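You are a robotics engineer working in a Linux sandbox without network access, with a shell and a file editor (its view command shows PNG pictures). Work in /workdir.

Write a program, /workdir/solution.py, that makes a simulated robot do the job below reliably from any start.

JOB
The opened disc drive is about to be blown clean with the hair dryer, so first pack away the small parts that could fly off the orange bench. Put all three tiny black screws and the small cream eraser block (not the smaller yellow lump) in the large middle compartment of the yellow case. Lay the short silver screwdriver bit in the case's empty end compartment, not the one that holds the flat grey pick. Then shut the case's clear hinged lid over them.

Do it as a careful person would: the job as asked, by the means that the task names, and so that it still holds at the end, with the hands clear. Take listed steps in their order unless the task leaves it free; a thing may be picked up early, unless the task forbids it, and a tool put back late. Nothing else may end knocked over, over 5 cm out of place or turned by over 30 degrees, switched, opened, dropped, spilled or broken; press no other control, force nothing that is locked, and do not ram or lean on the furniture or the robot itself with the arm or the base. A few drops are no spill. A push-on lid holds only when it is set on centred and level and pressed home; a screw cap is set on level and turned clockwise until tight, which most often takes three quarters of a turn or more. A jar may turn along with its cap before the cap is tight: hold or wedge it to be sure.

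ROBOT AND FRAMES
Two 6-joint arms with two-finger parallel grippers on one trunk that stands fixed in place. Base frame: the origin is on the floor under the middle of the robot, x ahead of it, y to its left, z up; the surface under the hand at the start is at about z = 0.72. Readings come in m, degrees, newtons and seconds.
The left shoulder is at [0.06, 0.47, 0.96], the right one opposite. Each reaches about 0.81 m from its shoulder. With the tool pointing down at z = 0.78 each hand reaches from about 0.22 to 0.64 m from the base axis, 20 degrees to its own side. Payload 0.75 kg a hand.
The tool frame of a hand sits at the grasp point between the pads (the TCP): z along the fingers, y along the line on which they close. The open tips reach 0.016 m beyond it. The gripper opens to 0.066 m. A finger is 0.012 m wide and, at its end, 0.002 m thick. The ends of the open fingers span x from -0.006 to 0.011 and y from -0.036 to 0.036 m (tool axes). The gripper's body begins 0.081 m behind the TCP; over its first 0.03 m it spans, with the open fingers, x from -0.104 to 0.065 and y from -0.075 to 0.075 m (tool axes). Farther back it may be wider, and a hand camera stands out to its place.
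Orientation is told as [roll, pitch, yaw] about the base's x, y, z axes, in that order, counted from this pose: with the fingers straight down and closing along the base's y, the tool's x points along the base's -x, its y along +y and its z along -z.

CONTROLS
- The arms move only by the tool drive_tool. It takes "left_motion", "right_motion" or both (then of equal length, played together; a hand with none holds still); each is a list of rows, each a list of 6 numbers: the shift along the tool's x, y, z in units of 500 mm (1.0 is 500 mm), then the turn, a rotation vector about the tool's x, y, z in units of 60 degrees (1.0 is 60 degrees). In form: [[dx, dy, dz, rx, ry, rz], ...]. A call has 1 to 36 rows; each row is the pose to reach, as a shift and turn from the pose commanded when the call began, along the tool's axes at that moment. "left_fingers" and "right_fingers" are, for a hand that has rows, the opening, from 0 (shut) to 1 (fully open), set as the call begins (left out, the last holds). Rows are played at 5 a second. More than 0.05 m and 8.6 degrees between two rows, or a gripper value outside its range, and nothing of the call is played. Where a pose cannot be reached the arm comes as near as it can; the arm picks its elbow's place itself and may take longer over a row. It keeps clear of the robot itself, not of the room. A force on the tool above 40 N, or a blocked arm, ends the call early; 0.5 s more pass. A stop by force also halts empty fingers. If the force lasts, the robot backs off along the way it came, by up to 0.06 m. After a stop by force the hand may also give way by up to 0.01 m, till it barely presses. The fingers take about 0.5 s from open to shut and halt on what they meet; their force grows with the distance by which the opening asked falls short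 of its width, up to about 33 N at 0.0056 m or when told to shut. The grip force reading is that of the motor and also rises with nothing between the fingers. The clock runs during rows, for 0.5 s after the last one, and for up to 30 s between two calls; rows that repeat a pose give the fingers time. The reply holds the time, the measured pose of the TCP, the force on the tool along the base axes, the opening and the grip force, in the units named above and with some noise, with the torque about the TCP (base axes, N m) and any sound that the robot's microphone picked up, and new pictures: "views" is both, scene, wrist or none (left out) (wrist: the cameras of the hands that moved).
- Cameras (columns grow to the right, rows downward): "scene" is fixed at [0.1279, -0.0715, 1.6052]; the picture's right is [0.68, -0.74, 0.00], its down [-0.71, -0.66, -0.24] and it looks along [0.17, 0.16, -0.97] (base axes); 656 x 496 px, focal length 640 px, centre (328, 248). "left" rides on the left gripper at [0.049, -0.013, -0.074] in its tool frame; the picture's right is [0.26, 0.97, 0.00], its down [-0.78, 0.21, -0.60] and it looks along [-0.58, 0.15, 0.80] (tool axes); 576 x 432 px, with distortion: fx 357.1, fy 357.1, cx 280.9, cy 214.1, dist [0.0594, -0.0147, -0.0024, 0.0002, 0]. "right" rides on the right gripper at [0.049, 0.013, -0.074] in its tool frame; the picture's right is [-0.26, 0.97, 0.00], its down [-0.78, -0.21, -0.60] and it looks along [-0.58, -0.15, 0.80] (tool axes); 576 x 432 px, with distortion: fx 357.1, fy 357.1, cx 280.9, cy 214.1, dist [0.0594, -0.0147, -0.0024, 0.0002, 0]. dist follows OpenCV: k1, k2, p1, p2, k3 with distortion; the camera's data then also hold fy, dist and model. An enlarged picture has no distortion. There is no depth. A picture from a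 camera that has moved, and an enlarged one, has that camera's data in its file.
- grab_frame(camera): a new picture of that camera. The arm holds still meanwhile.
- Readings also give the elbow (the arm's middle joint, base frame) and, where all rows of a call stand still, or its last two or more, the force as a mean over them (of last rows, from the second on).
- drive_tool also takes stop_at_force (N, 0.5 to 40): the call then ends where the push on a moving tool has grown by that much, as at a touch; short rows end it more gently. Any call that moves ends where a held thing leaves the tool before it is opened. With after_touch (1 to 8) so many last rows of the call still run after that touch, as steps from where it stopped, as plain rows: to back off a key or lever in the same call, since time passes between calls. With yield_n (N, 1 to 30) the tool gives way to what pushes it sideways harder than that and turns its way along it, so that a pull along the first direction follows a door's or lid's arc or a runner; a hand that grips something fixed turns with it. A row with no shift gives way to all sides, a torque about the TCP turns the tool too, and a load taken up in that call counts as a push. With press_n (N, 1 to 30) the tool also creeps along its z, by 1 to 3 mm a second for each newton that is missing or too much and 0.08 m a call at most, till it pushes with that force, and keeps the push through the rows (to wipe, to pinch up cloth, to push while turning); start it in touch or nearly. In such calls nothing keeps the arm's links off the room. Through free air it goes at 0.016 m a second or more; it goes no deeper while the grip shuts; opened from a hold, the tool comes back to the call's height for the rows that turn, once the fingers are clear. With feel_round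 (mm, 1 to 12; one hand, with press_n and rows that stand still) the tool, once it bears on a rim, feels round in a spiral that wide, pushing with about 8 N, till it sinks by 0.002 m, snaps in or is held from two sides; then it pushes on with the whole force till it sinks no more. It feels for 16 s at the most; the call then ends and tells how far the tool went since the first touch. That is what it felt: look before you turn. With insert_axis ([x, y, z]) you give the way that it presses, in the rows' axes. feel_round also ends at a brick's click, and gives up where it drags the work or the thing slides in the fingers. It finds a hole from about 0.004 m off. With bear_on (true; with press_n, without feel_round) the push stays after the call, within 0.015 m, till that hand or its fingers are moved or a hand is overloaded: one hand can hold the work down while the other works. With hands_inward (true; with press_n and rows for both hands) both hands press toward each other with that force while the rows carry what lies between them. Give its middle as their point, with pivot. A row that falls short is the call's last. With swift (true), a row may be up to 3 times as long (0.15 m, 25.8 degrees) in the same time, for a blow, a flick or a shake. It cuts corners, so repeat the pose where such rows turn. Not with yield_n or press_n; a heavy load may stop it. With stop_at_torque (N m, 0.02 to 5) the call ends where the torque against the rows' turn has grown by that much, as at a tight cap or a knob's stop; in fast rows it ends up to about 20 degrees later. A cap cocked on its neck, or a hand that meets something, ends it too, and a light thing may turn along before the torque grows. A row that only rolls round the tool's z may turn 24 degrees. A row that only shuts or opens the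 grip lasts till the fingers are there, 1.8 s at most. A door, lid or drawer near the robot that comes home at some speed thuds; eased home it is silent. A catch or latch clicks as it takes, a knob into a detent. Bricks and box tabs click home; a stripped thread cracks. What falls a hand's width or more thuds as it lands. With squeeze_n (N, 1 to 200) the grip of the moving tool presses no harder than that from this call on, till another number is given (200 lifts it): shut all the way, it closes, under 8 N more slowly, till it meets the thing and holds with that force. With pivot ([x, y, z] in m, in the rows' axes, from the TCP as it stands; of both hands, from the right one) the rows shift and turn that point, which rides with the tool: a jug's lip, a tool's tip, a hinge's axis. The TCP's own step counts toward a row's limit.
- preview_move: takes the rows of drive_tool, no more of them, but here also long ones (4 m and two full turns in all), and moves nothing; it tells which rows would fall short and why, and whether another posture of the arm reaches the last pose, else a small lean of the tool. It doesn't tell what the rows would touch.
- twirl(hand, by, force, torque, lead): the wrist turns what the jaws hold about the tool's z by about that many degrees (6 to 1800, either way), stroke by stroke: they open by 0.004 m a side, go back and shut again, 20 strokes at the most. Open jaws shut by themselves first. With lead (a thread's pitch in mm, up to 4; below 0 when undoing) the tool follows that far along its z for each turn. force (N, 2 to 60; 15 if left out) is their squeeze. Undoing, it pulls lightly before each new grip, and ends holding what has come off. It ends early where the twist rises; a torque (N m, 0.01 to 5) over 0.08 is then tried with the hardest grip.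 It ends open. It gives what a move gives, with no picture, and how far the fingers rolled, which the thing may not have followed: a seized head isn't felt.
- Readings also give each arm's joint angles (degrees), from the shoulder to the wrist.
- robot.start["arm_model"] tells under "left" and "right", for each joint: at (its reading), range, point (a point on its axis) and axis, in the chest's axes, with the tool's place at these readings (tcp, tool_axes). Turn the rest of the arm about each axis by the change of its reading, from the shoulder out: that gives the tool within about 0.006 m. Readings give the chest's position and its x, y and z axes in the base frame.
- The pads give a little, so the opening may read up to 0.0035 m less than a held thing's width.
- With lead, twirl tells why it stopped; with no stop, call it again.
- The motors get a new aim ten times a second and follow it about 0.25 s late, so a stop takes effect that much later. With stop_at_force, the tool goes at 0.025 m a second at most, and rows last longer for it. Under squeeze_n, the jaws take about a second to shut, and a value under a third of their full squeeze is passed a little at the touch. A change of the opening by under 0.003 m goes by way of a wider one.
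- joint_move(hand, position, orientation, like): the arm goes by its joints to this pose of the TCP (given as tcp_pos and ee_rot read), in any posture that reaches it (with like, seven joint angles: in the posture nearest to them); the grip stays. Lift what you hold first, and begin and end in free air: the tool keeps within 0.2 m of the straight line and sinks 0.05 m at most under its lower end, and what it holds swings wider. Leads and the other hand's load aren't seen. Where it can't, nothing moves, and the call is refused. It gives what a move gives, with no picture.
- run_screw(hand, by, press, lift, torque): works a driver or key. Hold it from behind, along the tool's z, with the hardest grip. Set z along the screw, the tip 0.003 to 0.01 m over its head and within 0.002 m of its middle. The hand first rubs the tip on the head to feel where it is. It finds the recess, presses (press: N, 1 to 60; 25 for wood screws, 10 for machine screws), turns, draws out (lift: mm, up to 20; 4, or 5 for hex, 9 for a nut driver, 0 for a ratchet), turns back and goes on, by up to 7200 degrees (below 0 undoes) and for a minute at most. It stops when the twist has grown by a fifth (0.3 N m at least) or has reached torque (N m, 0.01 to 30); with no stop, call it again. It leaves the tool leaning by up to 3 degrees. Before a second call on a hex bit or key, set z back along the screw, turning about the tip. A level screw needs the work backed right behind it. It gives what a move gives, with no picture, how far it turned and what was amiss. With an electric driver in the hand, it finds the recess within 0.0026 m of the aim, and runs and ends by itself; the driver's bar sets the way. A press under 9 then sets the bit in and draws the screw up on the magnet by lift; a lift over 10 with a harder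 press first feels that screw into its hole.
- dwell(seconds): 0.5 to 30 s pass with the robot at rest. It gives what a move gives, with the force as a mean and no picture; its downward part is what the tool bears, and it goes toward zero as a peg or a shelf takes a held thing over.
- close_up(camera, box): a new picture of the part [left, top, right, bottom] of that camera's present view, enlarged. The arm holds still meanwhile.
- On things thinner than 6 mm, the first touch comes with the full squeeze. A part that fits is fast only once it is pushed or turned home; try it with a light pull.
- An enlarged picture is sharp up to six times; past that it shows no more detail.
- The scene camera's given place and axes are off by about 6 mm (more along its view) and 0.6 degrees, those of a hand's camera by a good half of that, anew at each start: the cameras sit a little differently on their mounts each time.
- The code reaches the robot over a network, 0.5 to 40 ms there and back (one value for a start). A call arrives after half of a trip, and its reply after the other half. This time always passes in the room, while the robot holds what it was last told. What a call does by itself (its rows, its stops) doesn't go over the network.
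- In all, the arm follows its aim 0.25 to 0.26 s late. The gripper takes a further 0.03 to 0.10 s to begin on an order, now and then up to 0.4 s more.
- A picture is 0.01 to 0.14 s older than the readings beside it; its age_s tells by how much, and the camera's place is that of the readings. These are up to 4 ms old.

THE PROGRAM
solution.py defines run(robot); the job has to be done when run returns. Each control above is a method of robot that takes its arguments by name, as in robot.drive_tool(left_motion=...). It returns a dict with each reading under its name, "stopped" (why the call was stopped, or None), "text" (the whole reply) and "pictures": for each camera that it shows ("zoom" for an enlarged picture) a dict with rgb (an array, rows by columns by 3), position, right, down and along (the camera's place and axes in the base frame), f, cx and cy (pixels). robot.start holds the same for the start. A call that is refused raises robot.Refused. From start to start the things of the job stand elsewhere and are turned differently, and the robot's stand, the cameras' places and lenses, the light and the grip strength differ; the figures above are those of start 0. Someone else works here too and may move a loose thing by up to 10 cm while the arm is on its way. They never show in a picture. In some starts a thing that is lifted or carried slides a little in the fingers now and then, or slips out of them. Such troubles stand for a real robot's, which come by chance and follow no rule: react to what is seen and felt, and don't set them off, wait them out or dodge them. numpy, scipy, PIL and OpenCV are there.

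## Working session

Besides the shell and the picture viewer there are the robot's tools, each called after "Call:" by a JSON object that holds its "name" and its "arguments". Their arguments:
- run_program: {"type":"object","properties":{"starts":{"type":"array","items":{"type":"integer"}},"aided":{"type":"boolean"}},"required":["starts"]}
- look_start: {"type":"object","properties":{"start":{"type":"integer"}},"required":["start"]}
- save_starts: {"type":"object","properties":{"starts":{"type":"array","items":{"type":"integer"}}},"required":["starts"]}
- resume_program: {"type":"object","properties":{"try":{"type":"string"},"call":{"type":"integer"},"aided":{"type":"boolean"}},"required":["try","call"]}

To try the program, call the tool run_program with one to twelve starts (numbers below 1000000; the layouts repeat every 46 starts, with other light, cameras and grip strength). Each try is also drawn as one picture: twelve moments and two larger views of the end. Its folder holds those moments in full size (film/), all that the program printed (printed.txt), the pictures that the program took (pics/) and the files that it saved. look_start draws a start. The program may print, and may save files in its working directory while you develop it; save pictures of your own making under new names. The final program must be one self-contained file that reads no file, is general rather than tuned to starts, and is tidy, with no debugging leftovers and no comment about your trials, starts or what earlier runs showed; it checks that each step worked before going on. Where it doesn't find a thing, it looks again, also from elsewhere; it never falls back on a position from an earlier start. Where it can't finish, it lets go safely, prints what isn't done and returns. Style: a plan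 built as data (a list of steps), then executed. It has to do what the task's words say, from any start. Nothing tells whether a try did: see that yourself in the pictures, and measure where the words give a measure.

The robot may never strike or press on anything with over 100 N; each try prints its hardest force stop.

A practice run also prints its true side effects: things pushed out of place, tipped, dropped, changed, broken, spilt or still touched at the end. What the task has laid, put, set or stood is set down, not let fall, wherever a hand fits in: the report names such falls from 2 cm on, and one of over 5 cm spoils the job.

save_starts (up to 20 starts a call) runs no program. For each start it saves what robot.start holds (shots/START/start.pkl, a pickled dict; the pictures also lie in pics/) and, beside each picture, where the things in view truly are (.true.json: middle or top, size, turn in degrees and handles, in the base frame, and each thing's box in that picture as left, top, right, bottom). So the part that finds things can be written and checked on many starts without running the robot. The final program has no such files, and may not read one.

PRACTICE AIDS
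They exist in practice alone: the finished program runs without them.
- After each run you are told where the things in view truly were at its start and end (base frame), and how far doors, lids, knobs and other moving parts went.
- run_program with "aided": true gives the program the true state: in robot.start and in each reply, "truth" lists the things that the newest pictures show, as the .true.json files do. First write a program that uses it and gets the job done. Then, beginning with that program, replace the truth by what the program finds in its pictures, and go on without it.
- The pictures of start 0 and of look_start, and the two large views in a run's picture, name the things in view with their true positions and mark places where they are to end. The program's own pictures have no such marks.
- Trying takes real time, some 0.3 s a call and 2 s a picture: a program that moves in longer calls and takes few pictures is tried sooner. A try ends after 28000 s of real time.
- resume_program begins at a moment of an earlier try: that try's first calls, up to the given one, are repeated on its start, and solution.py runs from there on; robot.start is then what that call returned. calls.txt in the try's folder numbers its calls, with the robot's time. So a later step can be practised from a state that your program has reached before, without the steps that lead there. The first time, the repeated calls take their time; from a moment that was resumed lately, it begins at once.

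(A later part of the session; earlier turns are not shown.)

Call:
{"name": "run_program", "arguments": {"starts": [68,69,70,71,72,73,74,75,76,77,95,133]}}

```text
start 68: the program ran to its end; ended at 337 s after 224 calls; force stops 0; side effects: none; picture: runs/025_start68/film.png
truly, at the start (base frame, m): laptop screw middle [0.399, 0.057, 0.723], turned -87.0 degrees; screw case middle well top [0.457, 0.003, 0.723], turned -45.0 degrees; laptop screw middle [0.448, -0.181, 0.723], turned 9.0 degrees; eraser middle [0.373, -0.054, 0.723], turned -158.0 degrees; driver bit middle [0.246, 0.033, 0.723], turned 105.0 degrees; screw case near well top [0.428, -0.027, 0.723], turned -45.0 degrees; clear case lid middle [0.499, -0.032, 0.774], turned to 110.0 degrees (shut 0.0, open 180.0); prying pick middle [0.48, 0.049, 0.724], turned -45.0 degrees; screw case middle [0.46, 0.007, 0.729], turned -45.0 degrees; near memory clip middle [0.604, 0.198, 0.748], turned to 0.0 degrees (shut 0.0, open 4.0); memory module middle [0.623, 0.227, 0.746], turned -40.0 degrees; opened laptop middle [0.612, 0.231, 0.74], turned -40.0 degrees; black laptop lid middle [0.611, 0.23, 0.723], turned to -0.0 degrees (shut 0.0, open 125.0); laser sled middle [0.565, 0.333, 0.76], slid to 0.0 (shut 0.0, open 0.016); far memory clip middle [0.649, 0.251, 0.748], turned to 0.0 degrees (shut 0.0, open 4.0); disc drive middle [0.603, 0.323, 0.758], turned -56.0 degrees
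truly, at the end (base frame, m): laptop screw middle [0.454, 0.007, 0.725], turned -177.0 degrees; screw case middle well top [0.458, 0.0, 0.723], turned -44.0 degrees; eraser middle [0.464, -0.017, 0.726], turned -133.0 degrees; driver bit middle [0.434, -0.028, 0.726], turned -45.0 degrees; screw case near well top [0.429, -0.03, 0.723], turned -44.0 degrees; clear case lid middle [0.461, 0.004, 0.739], turned to -0.0 degrees (shut 0.0, open 180.0); red meter plug middle [0.307, 0.401, 0.758], turned -57.0 degrees; range dial middle [0.307, 0.452, 0.756], turned to -0.0 degrees (shut 0.0, open 330.0); black meter plug middle [0.263, 0.47, 0.758], turned -57.0 degrees; zero knob middle [0.351, 0.433, 0.755], turned to -0.0 degrees (shut -90.0, open 90.0); test lead middle [0.313, 0.475, 0.748]; test lead middle [0.27, 0.377, 0.73]; multimeter middle [0.339, 0.471, 0.737], turned -57.0 degrees; network plug middle [0.245, 0.395, 0.724], turned -92.0 degrees; white usb lead middle [0.192, 0.516, 0.734]; white network cable middle [0.187, 0.516, 0.736]
truly, parts that move: clear case lid turns from 0 (shut) to 180 (open) degrees: 110 at the start, -0 to 110.1 on the way, -0 at the end; near memory clip turns from 0 (shut) to 4 (open) degrees: 0 at the start, 0 to 0 on the way, 0 at the end; black laptop lid turns from 0 (shut) to 125 (open) degrees: -0 at the start, -0 to -0 on the way, -0 at the end; laser sled slides from 0 (shut) to 16 (open) mm: 0 at the start, 0 to 0 on the way, 0 at the end; far memory clip turns from 0 (shut) to 4 (open) degrees: 0 at the start, 0 to 0 on the way, 0 at the end; range dial turns from 0 (shut) to 330 (open) degrees: -0 at the start, -0 to -0 on the way, -0 at the end; zero knob turns from -90 (shut) to 90 (open) degrees: -0 at the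 start, -0 to -0 on the way, -0 at the end
The screws, the eraser and the bit are packed and the lid is shut.

start 69: the program ran to its end; ended at 188 s after 97 calls; force stops 0; side effects: none; picture: runs/025_start69/film.png
truly, at the start (base frame, m): screw case middle well top [0.375, -0.072, 0.723], turned -90.0 degrees; laptop screw middle [0.437, -0.219, 0.723], turned -26.0 degrees; eraser middle [0.419, 0.054, 0.723], turned -76.0 degrees; driver bit middle [0.297, 0.079, 0.723], turned 27.0 degrees; screw case near well top [0.333, -0.072, 0.723], turned -90.0 degrees; clear case lid middle [0.38, -0.126, 0.774], turned to 110.0 degrees (shut 0.0, open 180.0); hair dryer cord middle [0.493, -0.253, 0.726]; screw case middle [0.38, -0.07, 0.729], turned -90.0 degrees; prying pick middle [0.424, -0.055, 0.724], turned -90.0 degrees; mains tester middle [0.622, -0.211, 0.727], turned 5.0 degrees; flat screwdriver middle [0.665, -0.221, 0.729], turned 11.0 degrees; near memory clip middle [0.617, -0.038, 0.748], turned to 0.0 degrees (shut 0.0, open 4.0); laser sled middle [0.685, 0.085, 0.76], slid to 0.0 (shut 0.0, open 0.016); memory module middle [0.651, -0.03, 0.746], turned -85.0 degrees; test lead middle [0.507, 0.325, 0.73]; opened laptop middle [0.646, -0.019, 0.74], turned -85.0 degrees
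truly, at the end (base frame, m): screw case middle well top [0.375, -0.072, 0.723], turned -90.0 degrees; laptop screw middle [0.437, -0.219, 0.723], turned -26.0 degrees; eraser middle [0.419, 0.054, 0.723], turned -76.0 degrees; driver bit middle [0.297, 0.079, 0.723], turned 27.0 degrees; screw case near well top [0.333, -0.072, 0.723], turned -90.0 degrees; clear case lid middle [0.38, -0.126, 0.774], turned to 110.0 degrees (shut 0.0, open 180.0); network plug middle [0.503, 0.356, 0.724], turned -137.0 degrees; test lead middle [0.507, 0.325, 0.73]; red meter plug middle [0.551, 0.316, 0.758], turned -102.0 degrees; hair dryer cord middle [0.493, -0.253, 0.726]; black meter plug middle [0.568, 0.396, 0.758], turned -102.0 degrees; phone plug middle [0.52, 0.517, 0.726], turned 98.0 degrees; white network cable middle [0.548, 0.482, 0.736]; white usb lead middle [0.551, 0.479, 0.734]; range dial middle [0.587, 0.352, 0.756], turned to -0.0 degrees (shut 0.0, open 330.0); rosin lump middle [0.592, -0.443, 0.744], turned -90.0 degrees
truly, parts that move: clear case lid turns from 0 (shut) to 180 (open) degrees: 110 at the start, 110 to 110 on the way, 110 at the end; near memory clip turns from 0 (shut) to 4 (open) degrees: 0 at the start, 0 to 0 on the way, 0 at the end; laser sled slides from 0 (shut) to 16 (open) mm: 0 at the start, 0 to 0 on the way, 0 at the end; range dial turns from 0 (shut) to 330 (open) degrees: -0 at the start, -0 to -0 on the way, -0 at the end; black laptop lid turns from 0 (shut) to 125 (open) degrees: -0 at the start, -0 to -0 on the way, -0 at the end; far memory clip turns from 0 (shut) to 4 (open) degrees: 0 at the start, 0 to 0 on the way, 0 at the end; drive spindle turns from 0 (shut) to 360 (open) degrees: -0 at the start, -0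 to -0 on the way, -0 at the end; disc tray slides from 0 (shut) to 95 (open) mm: 0 at the start, 0 to 0 on the way, 0 at the end
Could not put the first screw in the middle compartment at this attempt: no arm can take the screw where it lies.
Could not put the first screw in the middle compartment at this attempt: no arm can take the screw where it lies.
Could not put the first screw in the middle compartment at this attempt: no arm can take the screw where it lies.
Could not put the first screw in the middle compartment at this attempt: no arm can take the screw where it lies.
Could not put the first screw in the middle compartment at this attempt: no arm can take the screw where it lies.
Could not put the first screw in the middle compartment at this attempt: no arm can take the screw where it lies.
Not done: put the first screw in the middle compartment; put the second screw in the middle compartment; put the third screw in the middle compartment; put the eraser in the middle compartment; lay the bit in the empty end compartment; check that the screws are still in the case; check that the eraser is still in the case; check that the bit is still in the case; shut the lid; take the hands clear.

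start 70: the program ran to its end; ended at 375 s after 255 calls; force stops 0; side effects: none; picture: runs/025_start70/film.png
truly, at the start (base frame, m): laptop screw middle [0.363, 0.118, 0.723], turned 15.0 degrees; screw case middle well top [0.425, -0.122, 0.723], turned -90.0 degrees; laptop screw middle [0.481, 0.079, 0.723], turned -139.0 degrees; eraser middle [0.484, -0.029, 0.723], turned 146.0 degrees; driver bit middle [0.412, 0.088, 0.723], turned -157.0 degrees; screw case near well top [0.383, -0.122, 0.723], turned -90.0 degrees; clear case lid middle [0.43, -0.176, 0.774], turned to 110.0 degrees (shut 0.0, open 180.0); screw case middle [0.43, -0.12, 0.729], turned -90.0 degrees; prying pick middle [0.474, -0.105, 0.724], turned -90.0 degrees; hair dryer cord middle [0.543, -0.303, 0.726]; mains tester middle [0.673, -0.261, 0.727], turned 5.0 degrees; flat screwdriver middle [0.715, -0.271, 0.729], turned 12.0 degrees; test lead middle [0.557, 0.275, 0.73]; near memory clip middle [0.667, -0.088, 0.748], turned to 0.0 degrees (shut 0.0, open 4.0); red meter plug middle [0.601, 0.266, 0.758], turned -102.0 degrees; network plug middle [0.553, 0.306, 0.724], turned -137.0 degrees
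truly, at the end (base frame, m): laptop screw middle [0.433, -0.11, 0.725], turned 8.0 degrees; screw case middle well top [0.424, -0.123, 0.723], turned -90.0 degrees; laptop screw middle [0.44, -0.1, 0.725], turned 108.0 degrees; eraser middle [0.417, -0.141, 0.726], turned 0.0 degrees; driver bit middle [0.379, -0.126, 0.726], turned 94.0 degrees; screw case near well top [0.382, -0.123, 0.723], turned -90.0 degrees; clear case lid middle [0.429, -0.122, 0.739], turned to -0.0 degrees (shut 0.0, open 180.0); hair dryer cord middle [0.543, -0.303, 0.726]; network plug middle [0.553, 0.306, 0.724], turned -137.0 degrees; phone plug middle [0.57, 0.468, 0.726], turned 98.0 degrees; test lead middle [0.557, 0.275, 0.73]; screw case middle [0.429, -0.121, 0.729], turned -90.0 degrees; white network cable middle [0.597, 0.432, 0.736]; white usb lead middle [0.601, 0.429, 0.734]; black meter plug middle [0.618, 0.346, 0.758], turned -102.0 degrees; red meter plug middle [0.601, 0.266, 0.758], turned -102.0 degrees
truly, parts that move: clear case lid turns from 0 (shut) to 180 (open) degrees: 110 at the start, -0 to 110.1 on the way, -0 at the end; near memory clip turns from 0 (shut) to 4 (open) degrees: 0 at the start, 0 to 0 on the way, 0 at the end; black laptop lid turns from 0 (shut) to 125 (open) degrees: -0 at the start, -0 to -0 on the way, -0 at the end; far memory clip turns from 0 (shut) to 4 (open) degrees: 0 at the start, 0 to 0 on the way, 0 at the end; laser sled slides from 0 (shut) to 16 (open) mm: 0 at the start, 0 to 0 on the way, 0 at the end; zero knob turns from -90 (shut) to 90 (open) degrees: -0 at the start, -0 to -0 on the way, -0 at the end; range dial turns from 0 (shut) to 330 (open) degrees: -0 at the start, -0 to -0 on the way, -0 at the end
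Could not put the second screw in the middle compartment at this attempt: the screw is not properly in the fingers.
The screws, the eraser and the bit are packed and the lid is shut.

start 71: the program ran to its end; ended at 362 s after 249 calls; force stops 0; side effects: none; picture: runs/025_start71/film.png
truly, at the start (base frame, m): laptop screw middle [0.314, 0.16, 0.723], turned 147.0 degrees; screw case middle well top [0.457, 0.002, 0.723], turned -45.0 degrees; eraser middle [0.367, 0.139, 0.723], turned 32.0 degrees; driver bit middle [0.367, -0.08, 0.723], turned -175.0 degrees; screw case near well top [0.428, -0.027, 0.723], turned -45.0 degrees; clear case lid middle [0.499, -0.033, 0.774], turned to 110.0 degrees (shut 0.0, open 180.0); screw case middle [0.46, 0.007, 0.729], turned -45.0 degrees; prying pick middle [0.48, 0.048, 0.724], turned -45.0 degrees; red meter plug middle [0.307, 0.401, 0.758], turned -57.0 degrees; test lead middle [0.27, 0.377, 0.73]; near memory clip middle [0.604, 0.198, 0.748], turned to 0.0 degrees (shut 0.0, open 4.0); zero knob middle [0.351, 0.433, 0.755], turned to -0.0 degrees (shut -90.0, open 90.0); network plug middle [0.245, 0.395, 0.724], turned -92.0 degrees; laser sled middle [0.565, 0.333, 0.76], slid to 0.0 (shut 0.0, open 0.016); range dial middle [0.307, 0.452, 0.756], turned to -0.0 degrees (shut 0.0, open 330.0); memory module middle [0.623, 0.227, 0.746], turned -40.0 degrees
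truly, at the end (base frame, m): laptop screw middle [0.458, 0.021, 0.725], turned 27.0 degrees; screw case middle well top [0.456, 0.001, 0.723], turned -45.0 degrees; eraser middle [0.463, -0.015, 0.726], turned 46.0 degrees; driver bit middle [0.427, -0.027, 0.726], turned -44.0 degrees; screw case near well top [0.426, -0.029, 0.723], turned -45.0 degrees; clear case lid middle [0.459, 0.005, 0.739], turned to -0.0 degrees (shut 0.0, open 180.0); red meter plug middle [0.307, 0.401, 0.758], turned -57.0 degrees; range dial middle [0.307, 0.452, 0.756], turned to -0.0 degrees (shut 0.0, open 330.0); black meter plug middle [0.263, 0.47, 0.758], turned -57.0 degrees; zero knob middle [0.351, 0.433, 0.755], turned to -0.0 degrees (shut -90.0, open 90.0); test lead middle [0.313, 0.475, 0.748]; test lead middle [0.27, 0.377, 0.73]; network plug middle [0.245, 0.395, 0.724], turned -92.0 degrees; multimeter middle [0.34, 0.471, 0.737], turned -57.0 degrees; white usb lead middle [0.192, 0.516, 0.734]; white network cable middle [0.187, 0.516, 0.736]
truly, parts that move: clear case lid turns from 0 (shut) to 180 (open) degrees: 110 at the start, -0 to 110.1 on the way, -0 at the end; near memory clip turns from 0 (shut) to 4 (open) degrees: 0 at the start, 0 to 0 on the way, 0 at the end; zero knob turns from -90 (shut) to 90 (open) degrees: -0 at the start, -0 to -0 on the way, -0 at the end; laser sled slides from 0 (shut) to 16 (open) mm: 0 at the start, 0 to 0 on the way, 0 at the end; range dial turns from 0 (shut) to 330 (open) degrees: -0 at the start, -0 to -0 on the way, -0 at the end; black laptop lid turns from 0 (shut) to 125 (open) degrees: -0 at the start, -0 to -0 on the way, -0 at the end; far memory clip turns from 0 (shut) to 4 (open) degrees: 0 at the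 start, 0 to 0 on the way, 0 at the end
Could not put the first screw in the middle compartment at this attempt: the left arm stopped: stopped in row 6 (left hand): the held thing left the tool; the commanded pose is now the measured one.
The screws, the eraser and the bit are packed and the lid is shut.

start 72: the program ran to its end; ended at 159 s after 95 calls; force stops 0; side effects: none; picture: runs/025_start72/film.png
truly, at the start (base frame, m): screw case middle well top [0.475, -0.072, 0.723], turned -90.0 degrees; laptop screw middle [0.329, 0.107, 0.723], turned -136.0 degrees; eraser middle [0.499, 0.005, 0.723], turned -111.0 degrees; driver bit middle [0.322, -0.04, 0.723], turned -34.0 degrees; screw case near well top [0.433, -0.072, 0.723], turned -90.0 degrees; clear case lid middle [0.48, -0.126, 0.774], turned to 110.0 degrees (shut 0.0, open 180.0); screw case middle [0.48, -0.07, 0.729], turned -90.0 degrees; prying pick middle [0.524, -0.055, 0.724], turned -90.0 degrees; hair dryer cord middle [0.593, -0.253, 0.726]; mains tester middle [0.722, -0.211, 0.727], turned 5.0 degrees; flat screwdriver middle [0.765, -0.221, 0.729], turned 11.0 degrees; near memory clip middle [0.717, -0.038, 0.748], turned to 0.0 degrees (shut 0.0, open 4.0)
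truly, at the end (base frame, m): screw case middle well top [0.475, -0.072, 0.723], turned -90.0 degrees; laptop screw middle [0.329, 0.107, 0.723], turned -136.0 degrees; eraser middle [0.499, 0.005, 0.723], turned -111.0 degrees; driver bit middle [0.322, -0.04, 0.723], turned -34.0 degrees; screw case near well top [0.433, -0.072, 0.723], turned -90.0 degrees; clear case lid middle [0.48, -0.126, 0.774], turned to 110.0 degrees (shut 0.0, open 180.0); floor fan vanes middle [0.283, -0.664, 0.99], turned to 0.0 degrees (shut 0.0, open 180.0); network plug middle [0.603, 0.356, 0.724], turned -137.0 degrees; test lead middle [0.607, 0.325, 0.73]; hair dryer cord middle [0.593, -0.253, 0.726]; phone plug middle [0.62, 0.517, 0.726], turned 98.0 degrees; red meter plug middle [0.651, 0.316, 0.758], turned -102.0 degrees; black meter plug middle [0.668, 0.396, 0.758], turned -102.0 degrees; white network cable middle [0.648, 0.482, 0.736]; white usb lead middle [0.651, 0.479, 0.734]
truly, parts that move: clear case lid turns from 0 (shut) to 180 (open) degrees: 110 at the start, 110 to 110 on the way, 110 at the end; near memory clip turns from 0 (shut) to 4 (open) degrees: 0 at the start, 0 to 0 on the way, 0 at the end; black laptop lid turns from 0 (shut) to 125 (open) degrees: -0 at the start, -0 to -0 on the way, -0 at the end; far memory clip turns from 0 (shut) to 4 (open) degrees: 0 at the start, 0 to 0 on the way, 0 at the end; laser sled slides from 0 (shut) to 16 (open) mm: 0 at the start, 0 to 0 on the way, 0 at the end; drive spindle turns from 0 (shut) to 360 (open) degrees: -0 at the start, -0 to -0 on the way, -0 at the end; floor fan vanes turns from 0 (shut) to 180 (open) degrees: 0 at the start, 0 to 0 on the way, 0 at the end
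Could not put the first screw in the middle compartment at this attempt: no arm can take the screw where it lies.
Could not put the first screw in the middle compartment at this attempt: no arm can take the screw where it lies.
Could not put the first screw in the middle compartment at this attempt: no arm can take the screw where it lies.
Could not put the first screw in the middle compartment at this attempt: no arm can take the screw where it lies.
Could not put the first screw in the middle compartment at this attempt: no arm can take the screw where it lies.
Could not put the first screw in the middle compartment at this attempt: no arm can take the screw where it lies.
Not done: put the first screw in the middle compartment; put the second screw in the middle compartment; put the third screw in the middle compartment; put the eraser in the middle compartment; lay the bit in the empty end compartment; check that the screws are still in the case; check that the eraser is still in the case; check that the bit is still in the case; shut the lid; take the hands clear.

start 73: the program ran to its end; ended at 360 s after 230 calls; force stops 0; side effects: none; picture: runs/025_start73/film.png
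truly, at the start (base frame, m): laptop screw middle [0.378, 0.147, 0.723], turned -104.0 degrees; screw case middle well top [0.422, 0.038, 0.723], turned -45.0 degrees; eraser middle [0.352, 0.177, 0.723], turned 162.0 degrees; driver bit middle [0.339, -0.054, 0.723], turned 96.0 degrees; screw case near well top [0.392, 0.008, 0.723], turned -45.0 degrees; clear case lid middle [0.464, 0.003, 0.774], turned to 110.0 degrees (shut 0.0, open 180.0); screw case middle [0.424, 0.042, 0.729], turned -45.0 degrees; prying pick middle [0.445, 0.084, 0.724], turned -45.0 degrees; near memory clip middle [0.569, 0.233, 0.748], turned to 0.0 degrees (shut 0.0, open 4.0); hair dryer cord middle [0.634, -0.007, 0.726]; memory module middle [0.588, 0.262, 0.746], turned -40.0 degrees; opened laptop middle [0.576, 0.266, 0.74], turned -40.0 degrees; black laptop lid middle [0.576, 0.266, 0.723], turned to -0.0 degrees (shut 0.0, open 125.0); drive spindle middle [0.567, 0.36, 0.76], turned to -0.0 degrees (shut 0.0, open 360.0); disc drive middle [0.568, 0.358, 0.758], turned -56.0 degrees; disc tray middle [0.557, 0.374, 0.756], slid to 0.0 (shut 0.0, open 0.095)
truly, at the end (base frame, m): laptop screw middle [0.41, 0.051, 0.725], turned -160.0 degrees; screw case middle well top [0.418, 0.036, 0.723], turned -45.0 degrees; eraser middle [0.426, 0.017, 0.726], turned -136.0 degrees; driver bit middle [0.39, 0.009, 0.726], turned 136.0 degrees; screw case near well top [0.388, 0.006, 0.723], turned -45.0 degrees; clear case lid middle [0.421, 0.04, 0.739], turned to -0.0 degrees (shut 0.0, open 180.0); red meter plug middle [0.272, 0.436, 0.758], turned -57.0 degrees; zero knob middle [0.316, 0.468, 0.755], turned to -0.0 degrees (shut -90.0, open 90.0); range dial middle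 [0.272, 0.488, 0.756], turned to -0.0 degrees (shut 0.0, open 330.0); black meter plug middle [0.227, 0.505, 0.758], turned -57.0 degrees; test lead middle [0.278, 0.51, 0.748]; test lead middle [0.235, 0.412, 0.73]; multimeter middle [0.304, 0.506, 0.737], turned -57.0 degrees; network plug middle [0.21, 0.43, 0.724], turned -92.0 degrees; phone plug middle [0.247, 0.564, 0.723], turned -40.0 degrees; test probe middle [0.278, 0.592, 0.733], turned 39.0 degrees
truly, parts that move: clear case lid turns from 0 (shut) to 180 (open) degrees: 110 at the start, -0 to 110.4 on the way, -0 at the end; near memory clip turns from 0 (shut) to 4 (open) degrees: 0 at the start, 0 to 0 on the way, 0 at the end; black laptop lid turns from 0 (shut) to 125 (open) degrees: -0 at the start, -0 to -0 on the way, -0 at the end; drive spindle turns from 0 (shut) to 360 (open) degrees: -0 at the start, -0 to -0 on the way, -0 at the end; disc tray slides from 0 (shut) to 95 (open) mm: 0 at the start, 0 to 0 on the way, 0 at the end; zero knob turns from -90 (shut) to 90 (open) degrees: -0 at the start, -0 to -0 on the way, -0 at the end; range dial turns from 0 (shut) to 330 (open) degrees: -0 at the start, -0 to -0 on the way, -0 at the end; far memory clip turns from 0 (shut) to 4 (open) degrees: 0 at the start, 0 to 0 on the way, 0 at the end
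Could not put the first screw in the middle compartment at this attempt: the screw is not properly in the fingers.
The screws, the eraser and the bit are packed and the lid is shut.

start 74: the program ran to its end; ended at 332 s after 220 calls; force stops 0; side effects: none; picture: runs/025_start74/film.png
truly, at the start (base frame, m): screw case middle well top [0.375, -0.072, 0.723], turned -90.0 degrees; eraser middle [0.444, 0.156, 0.723], turned -87.0 degrees; driver bit middle [0.232, 0.074, 0.723], turned 79.0 degrees; screw case near well top [0.333, -0.072, 0.723], turned -90.0 degrees; clear case lid middle [0.38, -0.126, 0.774], turned to 110.0 degrees (shut 0.0, open 180.0); screw case middle [0.38, -0.07, 0.729], turned -90.0 degrees; prying pick middle [0.424, -0.055, 0.724], turned -90.0 degrees; hair dryer cord middle [0.493, -0.253, 0.726]; mains tester middle [0.623, -0.211, 0.727], turned 5.0 degrees; near memory clip middle [0.617, -0.038, 0.748], turned to 0.0 degrees (shut 0.0, open 4.0); flat screwdriver middle [0.665, -0.221, 0.729], turned 12.0 degrees; red meter plug middle [0.551, 0.316, 0.758], turned -102.0 degrees; test lead middle [0.507, 0.325, 0.73]; memory module middle [0.651, -0.03, 0.746], turned -85.0 degrees; opened laptop middle [0.646, -0.019, 0.74], turned -85.0 degrees; zero knob middle [0.604, 0.308, 0.755], turned to -0.0 degrees (shut -90.0, open 90.0)
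truly, at the end (base frame, m): screw case middle well top [0.37, -0.072, 0.723], turned -90.0 degrees; eraser middle [0.371, -0.091, 0.726], turned 0.0 degrees; driver bit middle [0.327, -0.072, 0.726], turned 92.0 degrees; screw case near well top [0.329, -0.072, 0.723], turned -90.0 degrees; clear case lid middle [0.375, -0.071, 0.739], turned to -0.0 degrees (shut 0.0, open 180.0); network plug middle [0.503, 0.356, 0.724], turned -137.0 degrees; test lead middle [0.507, 0.325, 0.73]; hair dryer cord middle [0.493, -0.253, 0.726]; red meter plug middle [0.551, 0.316, 0.758], turned -102.0 degrees; white network cable middle [0.547, 0.482, 0.736]; white usb lead middle [0.551, 0.479, 0.734]; rosin lump middle [0.592, -0.443, 0.744], turned -90.0 degrees; charger cable middle [0.551, 0.529, 0.726]; test lead middle [0.607, 0.364, 0.748]; zero knob middle [0.604, 0.308, 0.755], turned to -0.0 degrees (shut -90.0, open 90.0); solder coil middle [0.621, -0.467, 0.746], turned -90.0 degrees
truly, parts that move: clear case lid turns from 0 (shut) to 180 (open) degrees: 110 at the start, -0 to 110.3 on the way, -0 at the end; near memory clip turns from 0 (shut) to 4 (open) degrees: 0 at the start, 0 to 0 on the way, 0 at the end; zero knob turns from -90 (shut) to 90 (open) degrees: -0 at the start, -0 to -0 on the way, -0 at the end; black laptop lid turns from 0 (shut) to 125 (open) degrees: -0 at the start, -0 to -0 on the way, -0 at the end; silver laptop lid turns from 0 (shut) to 130 (open) degrees: -0 at the start, -0 to -0 on the way, -0 at the end; far memory clip turns from 0 (shut) to 4 (open) degrees: 0 at the start, 0 to 0 on the way, 0 at the end; laser sled slides from 0 (shut) to 16 (open) mm: 0 at the start, 0 to 0 on the way, 0 at the end; drive spindle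 turns from 0 (shut) to 360 (open) degrees: -0 at the start, -0 to -0 on the way, -0 at the end
The screws, the eraser and the bit are packed and the lid is shut.

start 75: the program ran to its end; ended at 1608 s after 750 calls; force stops 0; side effects: none; picture: runs/025_start75/film.png
truly, at the start (base frame, m): screw case middle well top [0.492, -0.033, 0.723], turned -45.0 degrees; eraser middle [0.394, 0.141, 0.723], turned -14.0 degrees; driver bit middle [0.36, 0.019, 0.723], turned -56.0 degrees; screw case near well top [0.463, -0.062, 0.723], turned -45.0 degrees; clear case lid middle [0.535, -0.068, 0.774], turned to 110.0 degrees (shut 0.0, open 180.0); prying pick middle [0.515, 0.013, 0.724], turned -45.0 degrees; screw case middle [0.495, -0.028, 0.729], turned -45.0 degrees; near memory clip middle [0.64, 0.162, 0.748], turned to 0.0 degrees (shut 0.0, open 4.0); laser sled middle [0.601, 0.297, 0.76], slid to 0.0 (shut 0.0, open 0.016); test lead middle [0.306, 0.341, 0.73]; memory module middle [0.659, 0.192, 0.746], turned -40.0 degrees; zero knob middle [0.386, 0.398, 0.755], turned to -0.0 degrees (shut -90.0, open 90.0); opened laptop middle [0.647, 0.196, 0.74], turned -40.0 degrees; black laptop lid middle [0.646, 0.195, 0.723], turned to -0.0 degrees (shut 0.0, open 125.0); drive spindle middle [0.638, 0.289, 0.76], turned to -0.0 degrees (shut 0.0, open 360.0); disc tray middle [0.628, 0.303, 0.756], slid to 0.0 (shut 0.0, open 0.095)
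truly, at the end (base frame, m): screw case middle well top [0.491, -0.034, 0.723], turned -46.0 degrees; eraser middle [0.5, -0.051, 0.726], turned 45.0 degrees; driver bit middle [0.466, -0.059, 0.726], turned -45.0 degrees; screw case near well top [0.462, -0.062, 0.723], turned -46.0 degrees; clear case lid middle [0.494, -0.029, 0.739], turned to -0.0 degrees (shut 0.0, open 180.0); range dial middle [0.343, 0.417, 0.756], turned to 0.0 degrees (shut 0.0, open 330.0); test lead middle [0.349, 0.439, 0.748]; zero knob middle [0.386, 0.398, 0.755], turned to -0.0 degrees (shut -90.0, open 90.0); test lead middle [0.306, 0.341, 0.73]; network plug middle [0.28, 0.36, 0.724], turned -92.0 degrees; multimeter middle [0.375, 0.435, 0.737], turned -57.0 degrees; white network cable middle [0.223, 0.481, 0.736]; white usb lead middle [0.227, 0.481, 0.734]; usb plug middle [0.226, 0.497, 0.731], turned 133.0 degrees; phone plug middle [0.317, 0.494, 0.723], turned -40.0 degrees; test probe middle [0.349, 0.522, 0.733], turned 39.0 degrees
truly, parts that move: clear case lid turns from 0 (shut) to 180 (open) degrees: 110 at the start, -0 to 110.1 on the way, -0 at the end; near memory clip turns from 0 (shut) to 4 (open) degrees: 0 at the start, 0 to 0 on the way, 0 at the end; laser sled slides from 0 (shut) to 16 (open) mm: 0 at the start, 0 to 0 on the way, 0 at the end; zero knob turns from -90 (shut) to 90 (open) degrees: -0 at the start, -0 to -0 on the way, -0 at the end; black laptop lid turns from 0 (shut) to 125 (open) degrees: -0 at the start, -0 to -0 on the way, -0 at the end; drive spindle turns from 0 (shut) to 360 (open) degrees: -0 at the start, -0 to -0 on the way, -0 at the end; disc tray slides from 0 (shut) to 95 (open) mm: 0 at the start, 0 to 0 on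 the way, 0 at the end; range dial turns from 0 (shut) to 330 (open) degrees: -0 at the start, -0 to -0 on the way, 0 at the end
Could not check that the screws are still in the case at this attempt: the screw is not where it was seen.
Could not check that the screws are still in the case at this attempt: no arm can take the screw where it lies.
Could not check that the screws are still in the case at this attempt: the screw is not where it was seen.
Could not check that the screws are still in the case at this attempt: the screw is not where it was seen.
Could not check that the screws are still in the case at this attempt: the screw is not where it was seen.
Could not check that the screws are still in the case at this attempt: no arm can take the screw where it lies.
Could not check that the screws are still in the case at this attempt: the screw is not where it was seen.
Could not check that the screws are still in the case at this attempt: the screw is not where it was seen.
Could not check that the screws are still in the case at this attempt: no arm can take the screw where it lies.
The screws, the eraser and the bit are packed and the lid is shut.

start 76: the program ran to its end; ended at 371 s after 245 calls; force stops 1, the hardest at 40 N; side effects: none; picture: runs/025_start76/film.png
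truly, at the start (base frame, m): laptop screw middle [0.407, 0.122, 0.723], turned -176.0 degrees; screw case middle well top [0.475, -0.072, 0.723], turned -90.0 degrees; laptop screw middle [0.38, 0.099, 0.723], turned 177.0 degrees; eraser middle [0.425, 0.05, 0.723], turned -171.0 degrees; driver bit middle [0.373, -0.062, 0.723], turned 24.0 degrees; screw case near well top [0.433, -0.072, 0.723], turned -90.0 degrees; clear case lid middle [0.48, -0.126, 0.774], turned to 110.0 degrees (shut 0.0, open 180.0); hair dryer cord middle [0.593, -0.253, 0.726]; screw case middle [0.48, -0.07, 0.729], turned -90.0 degrees; flat screwdriver middle [0.765, -0.221, 0.729], turned 11.0 degrees; mains tester middle [0.722, -0.211, 0.727], turned 5.0 degrees; prying pick middle [0.524, -0.055, 0.724], turned -90.0 degrees; rosin lump middle [0.692, -0.443, 0.744], turned -90.0 degrees; solder coil middle [0.721, -0.467, 0.746], turned -90.0 degrees; silver laptop lid middle [0.727, -0.461, 0.738], turned to -0.0 degrees (shut 0.0, open 130.0); silver laptop middle [0.727, -0.459, 0.727], turned -89.0 degrees
truly, at the end (base frame, m): laptop screw middle [0.489, -0.062, 0.725], turned 108.0 degrees; screw case middle well top [0.476, -0.073, 0.723], turned -90.0 degrees; laptop screw middle [0.483, -0.086, 0.725], turned 63.0 degrees; eraser middle [0.466, -0.091, 0.726], turned 180.0 degrees; driver bit middle [0.435, -0.076, 0.726], turned 90.0 degrees; screw case near well top [0.434, -0.073, 0.723], turned -90.0 degrees; clear case lid middle [0.481, -0.072, 0.739], turned to -0.0 degrees (shut 0.0, open 180.0); floor fan vanes middle [0.283, -0.664, 0.99], turned to 0.0 degrees (shut 0.0, open 180.0); test lead middle [0.607, 0.325, 0.73]; hair dryer cord middle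 [0.593, -0.253, 0.726]; phone plug middle [0.62, 0.517, 0.726], turned 98.0 degrees; red meter plug middle [0.651, 0.316, 0.758], turned -102.0 degrees; white network cable middle [0.648, 0.482, 0.736]; white usb lead middle [0.651, 0.479, 0.734]
truly, parts that move: clear case lid turns from 0 (shut) to 180 (open) degrees: 110 at the start, -0 to 110.1 on the way, -0 at the end; silver laptop lid turns from 0 (shut) to 130 (open) degrees: -0 at the start, -0 to -0 on the way, -0 at the end; near memory clip turns from 0 (shut) to 4 (open) degrees: 0 at the start, 0 to 0 on the way, 0 at the end; black laptop lid turns from 0 (shut) to 125 (open) degrees: -0 at the start, -0 to -0 on the way, -0 at the end; far memory clip turns from 0 (shut) to 4 (open) degrees: 0 at the start, 0 to 0 on the way, 0 at the end; laser sled slides from 0 (shut) to 16 (open) mm: 0 at the start, 0 to 0 on the way, 0 at the end; zero knob turns from -90 (shut) to 90 (open) degrees: -0 at the start, -0 to -0 on the way, -0 at the end; range dial turns from 0 (shut) to 330 (open) degrees: -0 at the start, -0 to -0 on the way, -0 at the end
Could not put the first screw in the middle compartment at this attempt: the right arm stopped: stopped in row 3 (right hand): the force on the tool passed its limit at 40 N (the readings are from after the stop); the commanded pose is now the measured one.
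Could not put the third screw in the middle compartment at this attempt: the screw is not where it was seen.
The screws, the eraser and the bit are packed and the lid is shut.

start 77: the program ran to its end; ended at 375 s after 268 calls; force stops 0; side effects: none; picture: runs/025_start77/film.png
truly, at the start (base frame, m): screw case middle well top [0.457, 0.002, 0.723], turned -45.0 degrees; laptop screw middle [0.431, -0.115, 0.723], turned 149.0 degrees; eraser middle [0.426, 0.104, 0.723], turned 138.0 degrees; driver bit middle [0.346, 0.13, 0.723], turned -154.0 degrees; screw case near well top [0.428, -0.027, 0.723], turned -45.0 degrees; clear case lid middle [0.499, -0.033, 0.774], turned to 110.0 degrees (shut 0.0, open 180.0); screw case middle [0.46, 0.007, 0.729], turned -45.0 degrees; prying pick middle [0.48, 0.048, 0.724], turned -45.0 degrees; near memory clip middle [0.604, 0.198, 0.748], turned to 0.0 degrees (shut 0.0, open 4.0); laser sled middle [0.565, 0.333, 0.76], slid to 0.0 (shut 0.0, open 0.016); red meter plug middle [0.307, 0.401, 0.758], turned -57.0 degrees; memory module middle [0.623, 0.227, 0.746], turned -40.0 degrees; opened laptop middle [0.612, 0.231, 0.74], turned -40.0 degrees; black laptop lid middle [0.611, 0.23, 0.723], turned to -0.0 degrees (shut 0.0, open 125.0); hair dryer cord middle [0.669, -0.042, 0.726]; test lead middle [0.27, 0.377, 0.73]
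truly, at the end (base frame, m): screw case middle well top [0.454, 0.002, 0.723], turned -45.0 degrees; eraser middle [0.465, -0.017, 0.726], turned -135.0 degrees; driver bit middle [0.426, -0.025, 0.726], turned 136.0 degrees; screw case near well top [0.425, -0.027, 0.723], turned -45.0 degrees; clear case lid middle [0.457, 0.007, 0.739], turned to -0.0 degrees (shut 0.0, open 180.0); red meter plug middle [0.307, 0.401, 0.758], turned -57.0 degrees; range dial middle [0.307, 0.452, 0.756], turned to -0.0 degrees (shut 0.0, open 330.0); black meter plug middle [0.263, 0.47, 0.758], turned -57.0 degrees; zero knob middle [0.351, 0.433, 0.755], turned to -0.0 degrees (shut -90.0, open 90.0); test lead middle [0.313, 0.475, 0.748]; test lead middle [0.27, 0.377, 0.73]; network plug middle [0.245, 0.395, 0.724], turned -92.0 degrees; multimeter middle [0.34, 0.471, 0.737], turned -57.0 degrees; white usb lead middle [0.192, 0.516, 0.734]; white network cable middle [0.187, 0.516, 0.736]; phone plug middle [0.282, 0.529, 0.723], turned -40.0 degrees
truly, parts that move: clear case lid turns from 0 (shut) to 180 (open) degrees: 110 at the start, -0 to 110.2 on the way, -0 at the end; near memory clip turns from 0 (shut) to 4 (open) degrees: 0 at the start, 0 to 0 on the way, 0 at the end; laser sled slides from 0 (shut) to 16 (open) mm: 0 at the start, 0 to 0 on the way, 0 at the end; black laptop lid turns from 0 (shut) to 125 (open) degrees: -0 at the start, -0 to -0 on the way, -0 at the end; range dial turns from 0 (shut) to 330 (open) degrees: -0 at the start, -0 to -0 on the way, -0 at the end; zero knob turns from -90 (shut) to 90 (open) degrees: -0 at the start, -0 to -0 on the way, -0 at the end; far memory clip turns from 0 (shut) to 4 (open) degrees: 0 at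 the start, 0 to 0 on the way, 0 at the end; drive spindle turns from 0 (shut) to 360 (open) degrees: -0 at the start, -0 to -0 on the way, -0 at the end
Could not put the first screw in the middle compartment at this attempt: the screw is not properly in the fingers.
Could not put the second screw in the middle compartment at this attempt: the screw is not properly in the fingers.
The screws, the eraser and the bit are packed and the lid is shut.

start 95: the program ran to its end; ended at 325 s after 218 calls; force stops 0; side effects: none; picture: runs/025_start95/film.png
truly, at the start (base frame, m): screw case middle well top [0.457, 0.073, 0.723], turned -45.0 degrees; eraser middle [0.298, 0.185, 0.723], turned -64.0 degrees; driver bit middle [0.322, 0.015, 0.723], turned -136.0 degrees; screw case near well top [0.428, 0.044, 0.723], turned -45.0 degrees; clear case lid middle [0.499, 0.038, 0.774], turned to 110.0 degrees (shut 0.0, open 180.0); red meter plug middle [0.307, 0.472, 0.758], turned -57.0 degrees; laser sled middle [0.565, 0.403, 0.76], slid to 0.0 (shut 0.0, open 0.016); zero knob middle [0.351, 0.504, 0.755], turned to -0.0 degrees (shut -90.0, open 90.0); test lead middle [0.27, 0.447, 0.73]; near memory clip middle [0.604, 0.268, 0.748], turned to 0.0 degrees (shut 0.0, open 4.0); prying pick middle [0.48, 0.119, 0.724], turned -45.0 degrees; screw case middle [0.46, 0.078, 0.729], turned -45.0 degrees; drive spindle middle [0.602, 0.395, 0.76], turned to -0.0 degrees (shut 0.0, open 360.0); range dial middle [0.307, 0.523, 0.756], turned to -0.0 degrees (shut 0.0, open 330.0); disc tray middle [0.593, 0.409, 0.756], slid to 0.0 (shut 0.0, open 0.095); disc drive middle [0.603, 0.393, 0.758], turned -56.0 degrees
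truly, at the end (base frame, m): screw case middle well top [0.458, 0.075, 0.723], turned -45.0 degrees; eraser middle [0.466, 0.058, 0.726], turned 45.0 degrees; driver bit middle [0.429, 0.047, 0.726], turned -46.0 degrees; screw case near well top [0.429, 0.046, 0.723], turned -45.0 degrees; clear case lid middle [0.461, 0.079, 0.739], turned to -0.0 degrees (shut 0.0, open 180.0); red meter plug middle [0.307, 0.472, 0.758], turned -57.0 degrees; test lead middle [0.27, 0.447, 0.73]; range dial middle [0.307, 0.523, 0.756], turned to -0.0 degrees (shut 0.0, open 330.0); zero knob middle [0.351, 0.504, 0.755], turned to -0.0 degrees (shut -90.0, open 90.0); test lead middle [0.313, 0.545, 0.748]; multimeter middle [0.34, 0.541, 0.737], turned -57.0 degrees; jack socket middle [0.413, 0.603, 0.726], turned -75.0 degrees; buzzer middle [0.399, 0.628, 0.726], turned -30.0 degrees; test probe middle [0.378, 0.659, 0.741], turned -14.0 degrees; microphone plug middle [0.432, 0.621, 0.729], turned -83.0 degrees; laser sled middle [0.565, 0.403, 0.76], slid to 0.0 (shut 0.0, open 0.016)
truly, parts that move: clear case lid turns from 0 (shut) to 180 (open) degrees: 110 at the start, -0 to 111.1 on the way, -0 at the end; laser sled slides from 0 (shut) to 16 (open) mm: 0 at the start, 0 to 0 on the way, 0 at the end; zero knob turns from -90 (shut) to 90 (open) degrees: -0 at the start, -0 to -0 on the way, -0 at the end; near memory clip turns from 0 (shut) to 4 (open) degrees: 0 at the start, 0 to 0 on the way, 0 at the end; drive spindle turns from 0 (shut) to 360 (open) degrees: -0 at the start, -0 to -0 on the way, -0 at the end; range dial turns from 0 (shut) to 330 (open) degrees: -0 at the start, -0 to -0 on the way, -0 at the end; disc tray slides from 0 (shut)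 to 95 (open) mm: 0 at the start, 0 to 0 on the way, 0 at the end; black laptop lid turns from 0 (shut) to 125 (open) degrees: -0 at the start, -0 to -0 on the way, -0 at the end
The screws, the eraser and the bit are packed and the lid is shut.

start 133: the program ran to its end; ended at 327 s after 227 calls; force stops 0; side effects: none; picture: runs/025_start133/film.png
truly, at the start (base frame, m): screw case middle well top [0.528, 0.002, 0.723], turned -45.0 degrees; laptop screw middle [0.346, 0.04, 0.723], turned -27.0 degrees; laptop screw middle [0.493, -0.17, 0.723], turned -9.0 degrees; eraser middle [0.387, 0.054, 0.723], turned -110.0 degrees; driver bit middle [0.266, 0.024, 0.723], turned -120.0 degrees; screw case near well top [0.499, -0.027, 0.723], turned -45.0 degrees; clear case lid middle [0.57, -0.033, 0.774], turned to 110.0 degrees (shut 0.0, open 180.0); screw case middle [0.53, 0.007, 0.729], turned -45.0 degrees; test lead middle [0.341, 0.377, 0.73]; red meter plug middle [0.378, 0.401, 0.758], turned -57.0 degrees; prying pick middle [0.551, 0.048, 0.724], turned -45.0 degrees; network plug middle [0.316, 0.395, 0.724], turned -92.0 degrees; zero knob middle [0.422, 0.433, 0.755], turned to -0.0 degrees (shut -90.0, open 90.0); range dial middle [0.378, 0.452, 0.756], turned to -0.0 degrees (shut 0.0, open 330.0); black meter plug middle [0.334, 0.47, 0.758], turned -57.0 degrees; hair dryer cord middle [0.74, -0.042, 0.726]
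truly, at the end (base frame, m): screw case middle well top [0.528, 0.002, 0.723], turned -45.0 degrees; laptop screw middle [0.533, 0.019, 0.726], turned -54.0 degrees; eraser middle [0.533, -0.017, 0.726], turned -132.0 degrees; driver bit middle [0.498, -0.023, 0.726], turned -44.0 degrees; screw case near well top [0.499, -0.028, 0.723], turned -45.0 degrees; clear case lid middle [0.531, 0.006, 0.739], turned to -0.0 degrees (shut 0.0, open 180.0); black meter plug middle [0.334, 0.47, 0.758], turned -57.0 degrees; red meter plug middle [0.378, 0.401, 0.758], turned -57.0 degrees; range dial middle [0.378, 0.452, 0.756], turned to -0.0 degrees (shut 0.0, open 330.0); test lead middle [0.341, 0.377, 0.73]; network plug middle [0.316, 0.395, 0.724], turned -92.0 degrees; test lead middle [0.384, 0.475, 0.748]; zero knob middle [0.422, 0.433, 0.755], turned to -0.0 degrees (shut -90.0, open 90.0); white network cable middle [0.258, 0.516, 0.736]; white usb lead middle [0.263, 0.516, 0.734]; multimeter middle [0.41, 0.471, 0.737], turned -57.0 degrees
truly, parts that move: clear case lid turns from 0 (shut) to 180 (open) degrees: 110 at the start, -0 to 111.2 on the way, -0 at the end; zero knob turns from -90 (shut) to 90 (open) degrees: -0 at the start, -0 to -0 on the way, -0 at the end; range dial turns from 0 (shut) to 330 (open) degrees: -0 at the start, -0 to -0 on the way, -0 at the end; near memory clip turns from 0 (shut) to 4 (open) degrees: 0 at the start, 0 to 0 on the way, 0 at the end; black laptop lid turns from 0 (shut) to 125 (open) degrees: -0 at the start, -0 to -0 on the way, -0 at the end; far memory clip turns from 0 (shut) to 4 (open) degrees: 0 at the start, 0 to 0 on the way, 0 at the end; laser sled slides from 0 (shut) to 16 (open) mm: 0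 at the start, 0 to 0 on the way, 0 at the end; drive spindle turns from 0 (shut) to 360 (open) degrees: -0 at the start, -0 to -0 on the way, -0 at the end
The screws, the eraser and the bit are packed and the lid is shut.
```

```bash
cd /workdir && ls && ls runs 2>/dev/null | tail -20; ls -d */ ; wc -l parts/*
```

```text
dev
parts
pics
runs
shots
solution.py
src.py
start0
view
023_start66
023_start67
024_start56
024_start57
024_start60
024_start62
024_start66
024_start67
025_start133
025_start68
025_start69
025_start70
025_start71
025_start72
025_start73
025_start74
025_start75
025_start76
025_start77
025_start95
dev/
parts/
pics/
runs/
shots/
start0/
view/
  211 parts/10_base.py
  144 parts/20_case.py
  157 parts/30_parts.py
   64 parts/40_room.py
  237 parts/50_arm.py
  240 parts/60_grips.py
  346 parts/70_job.py
 1399 total
```

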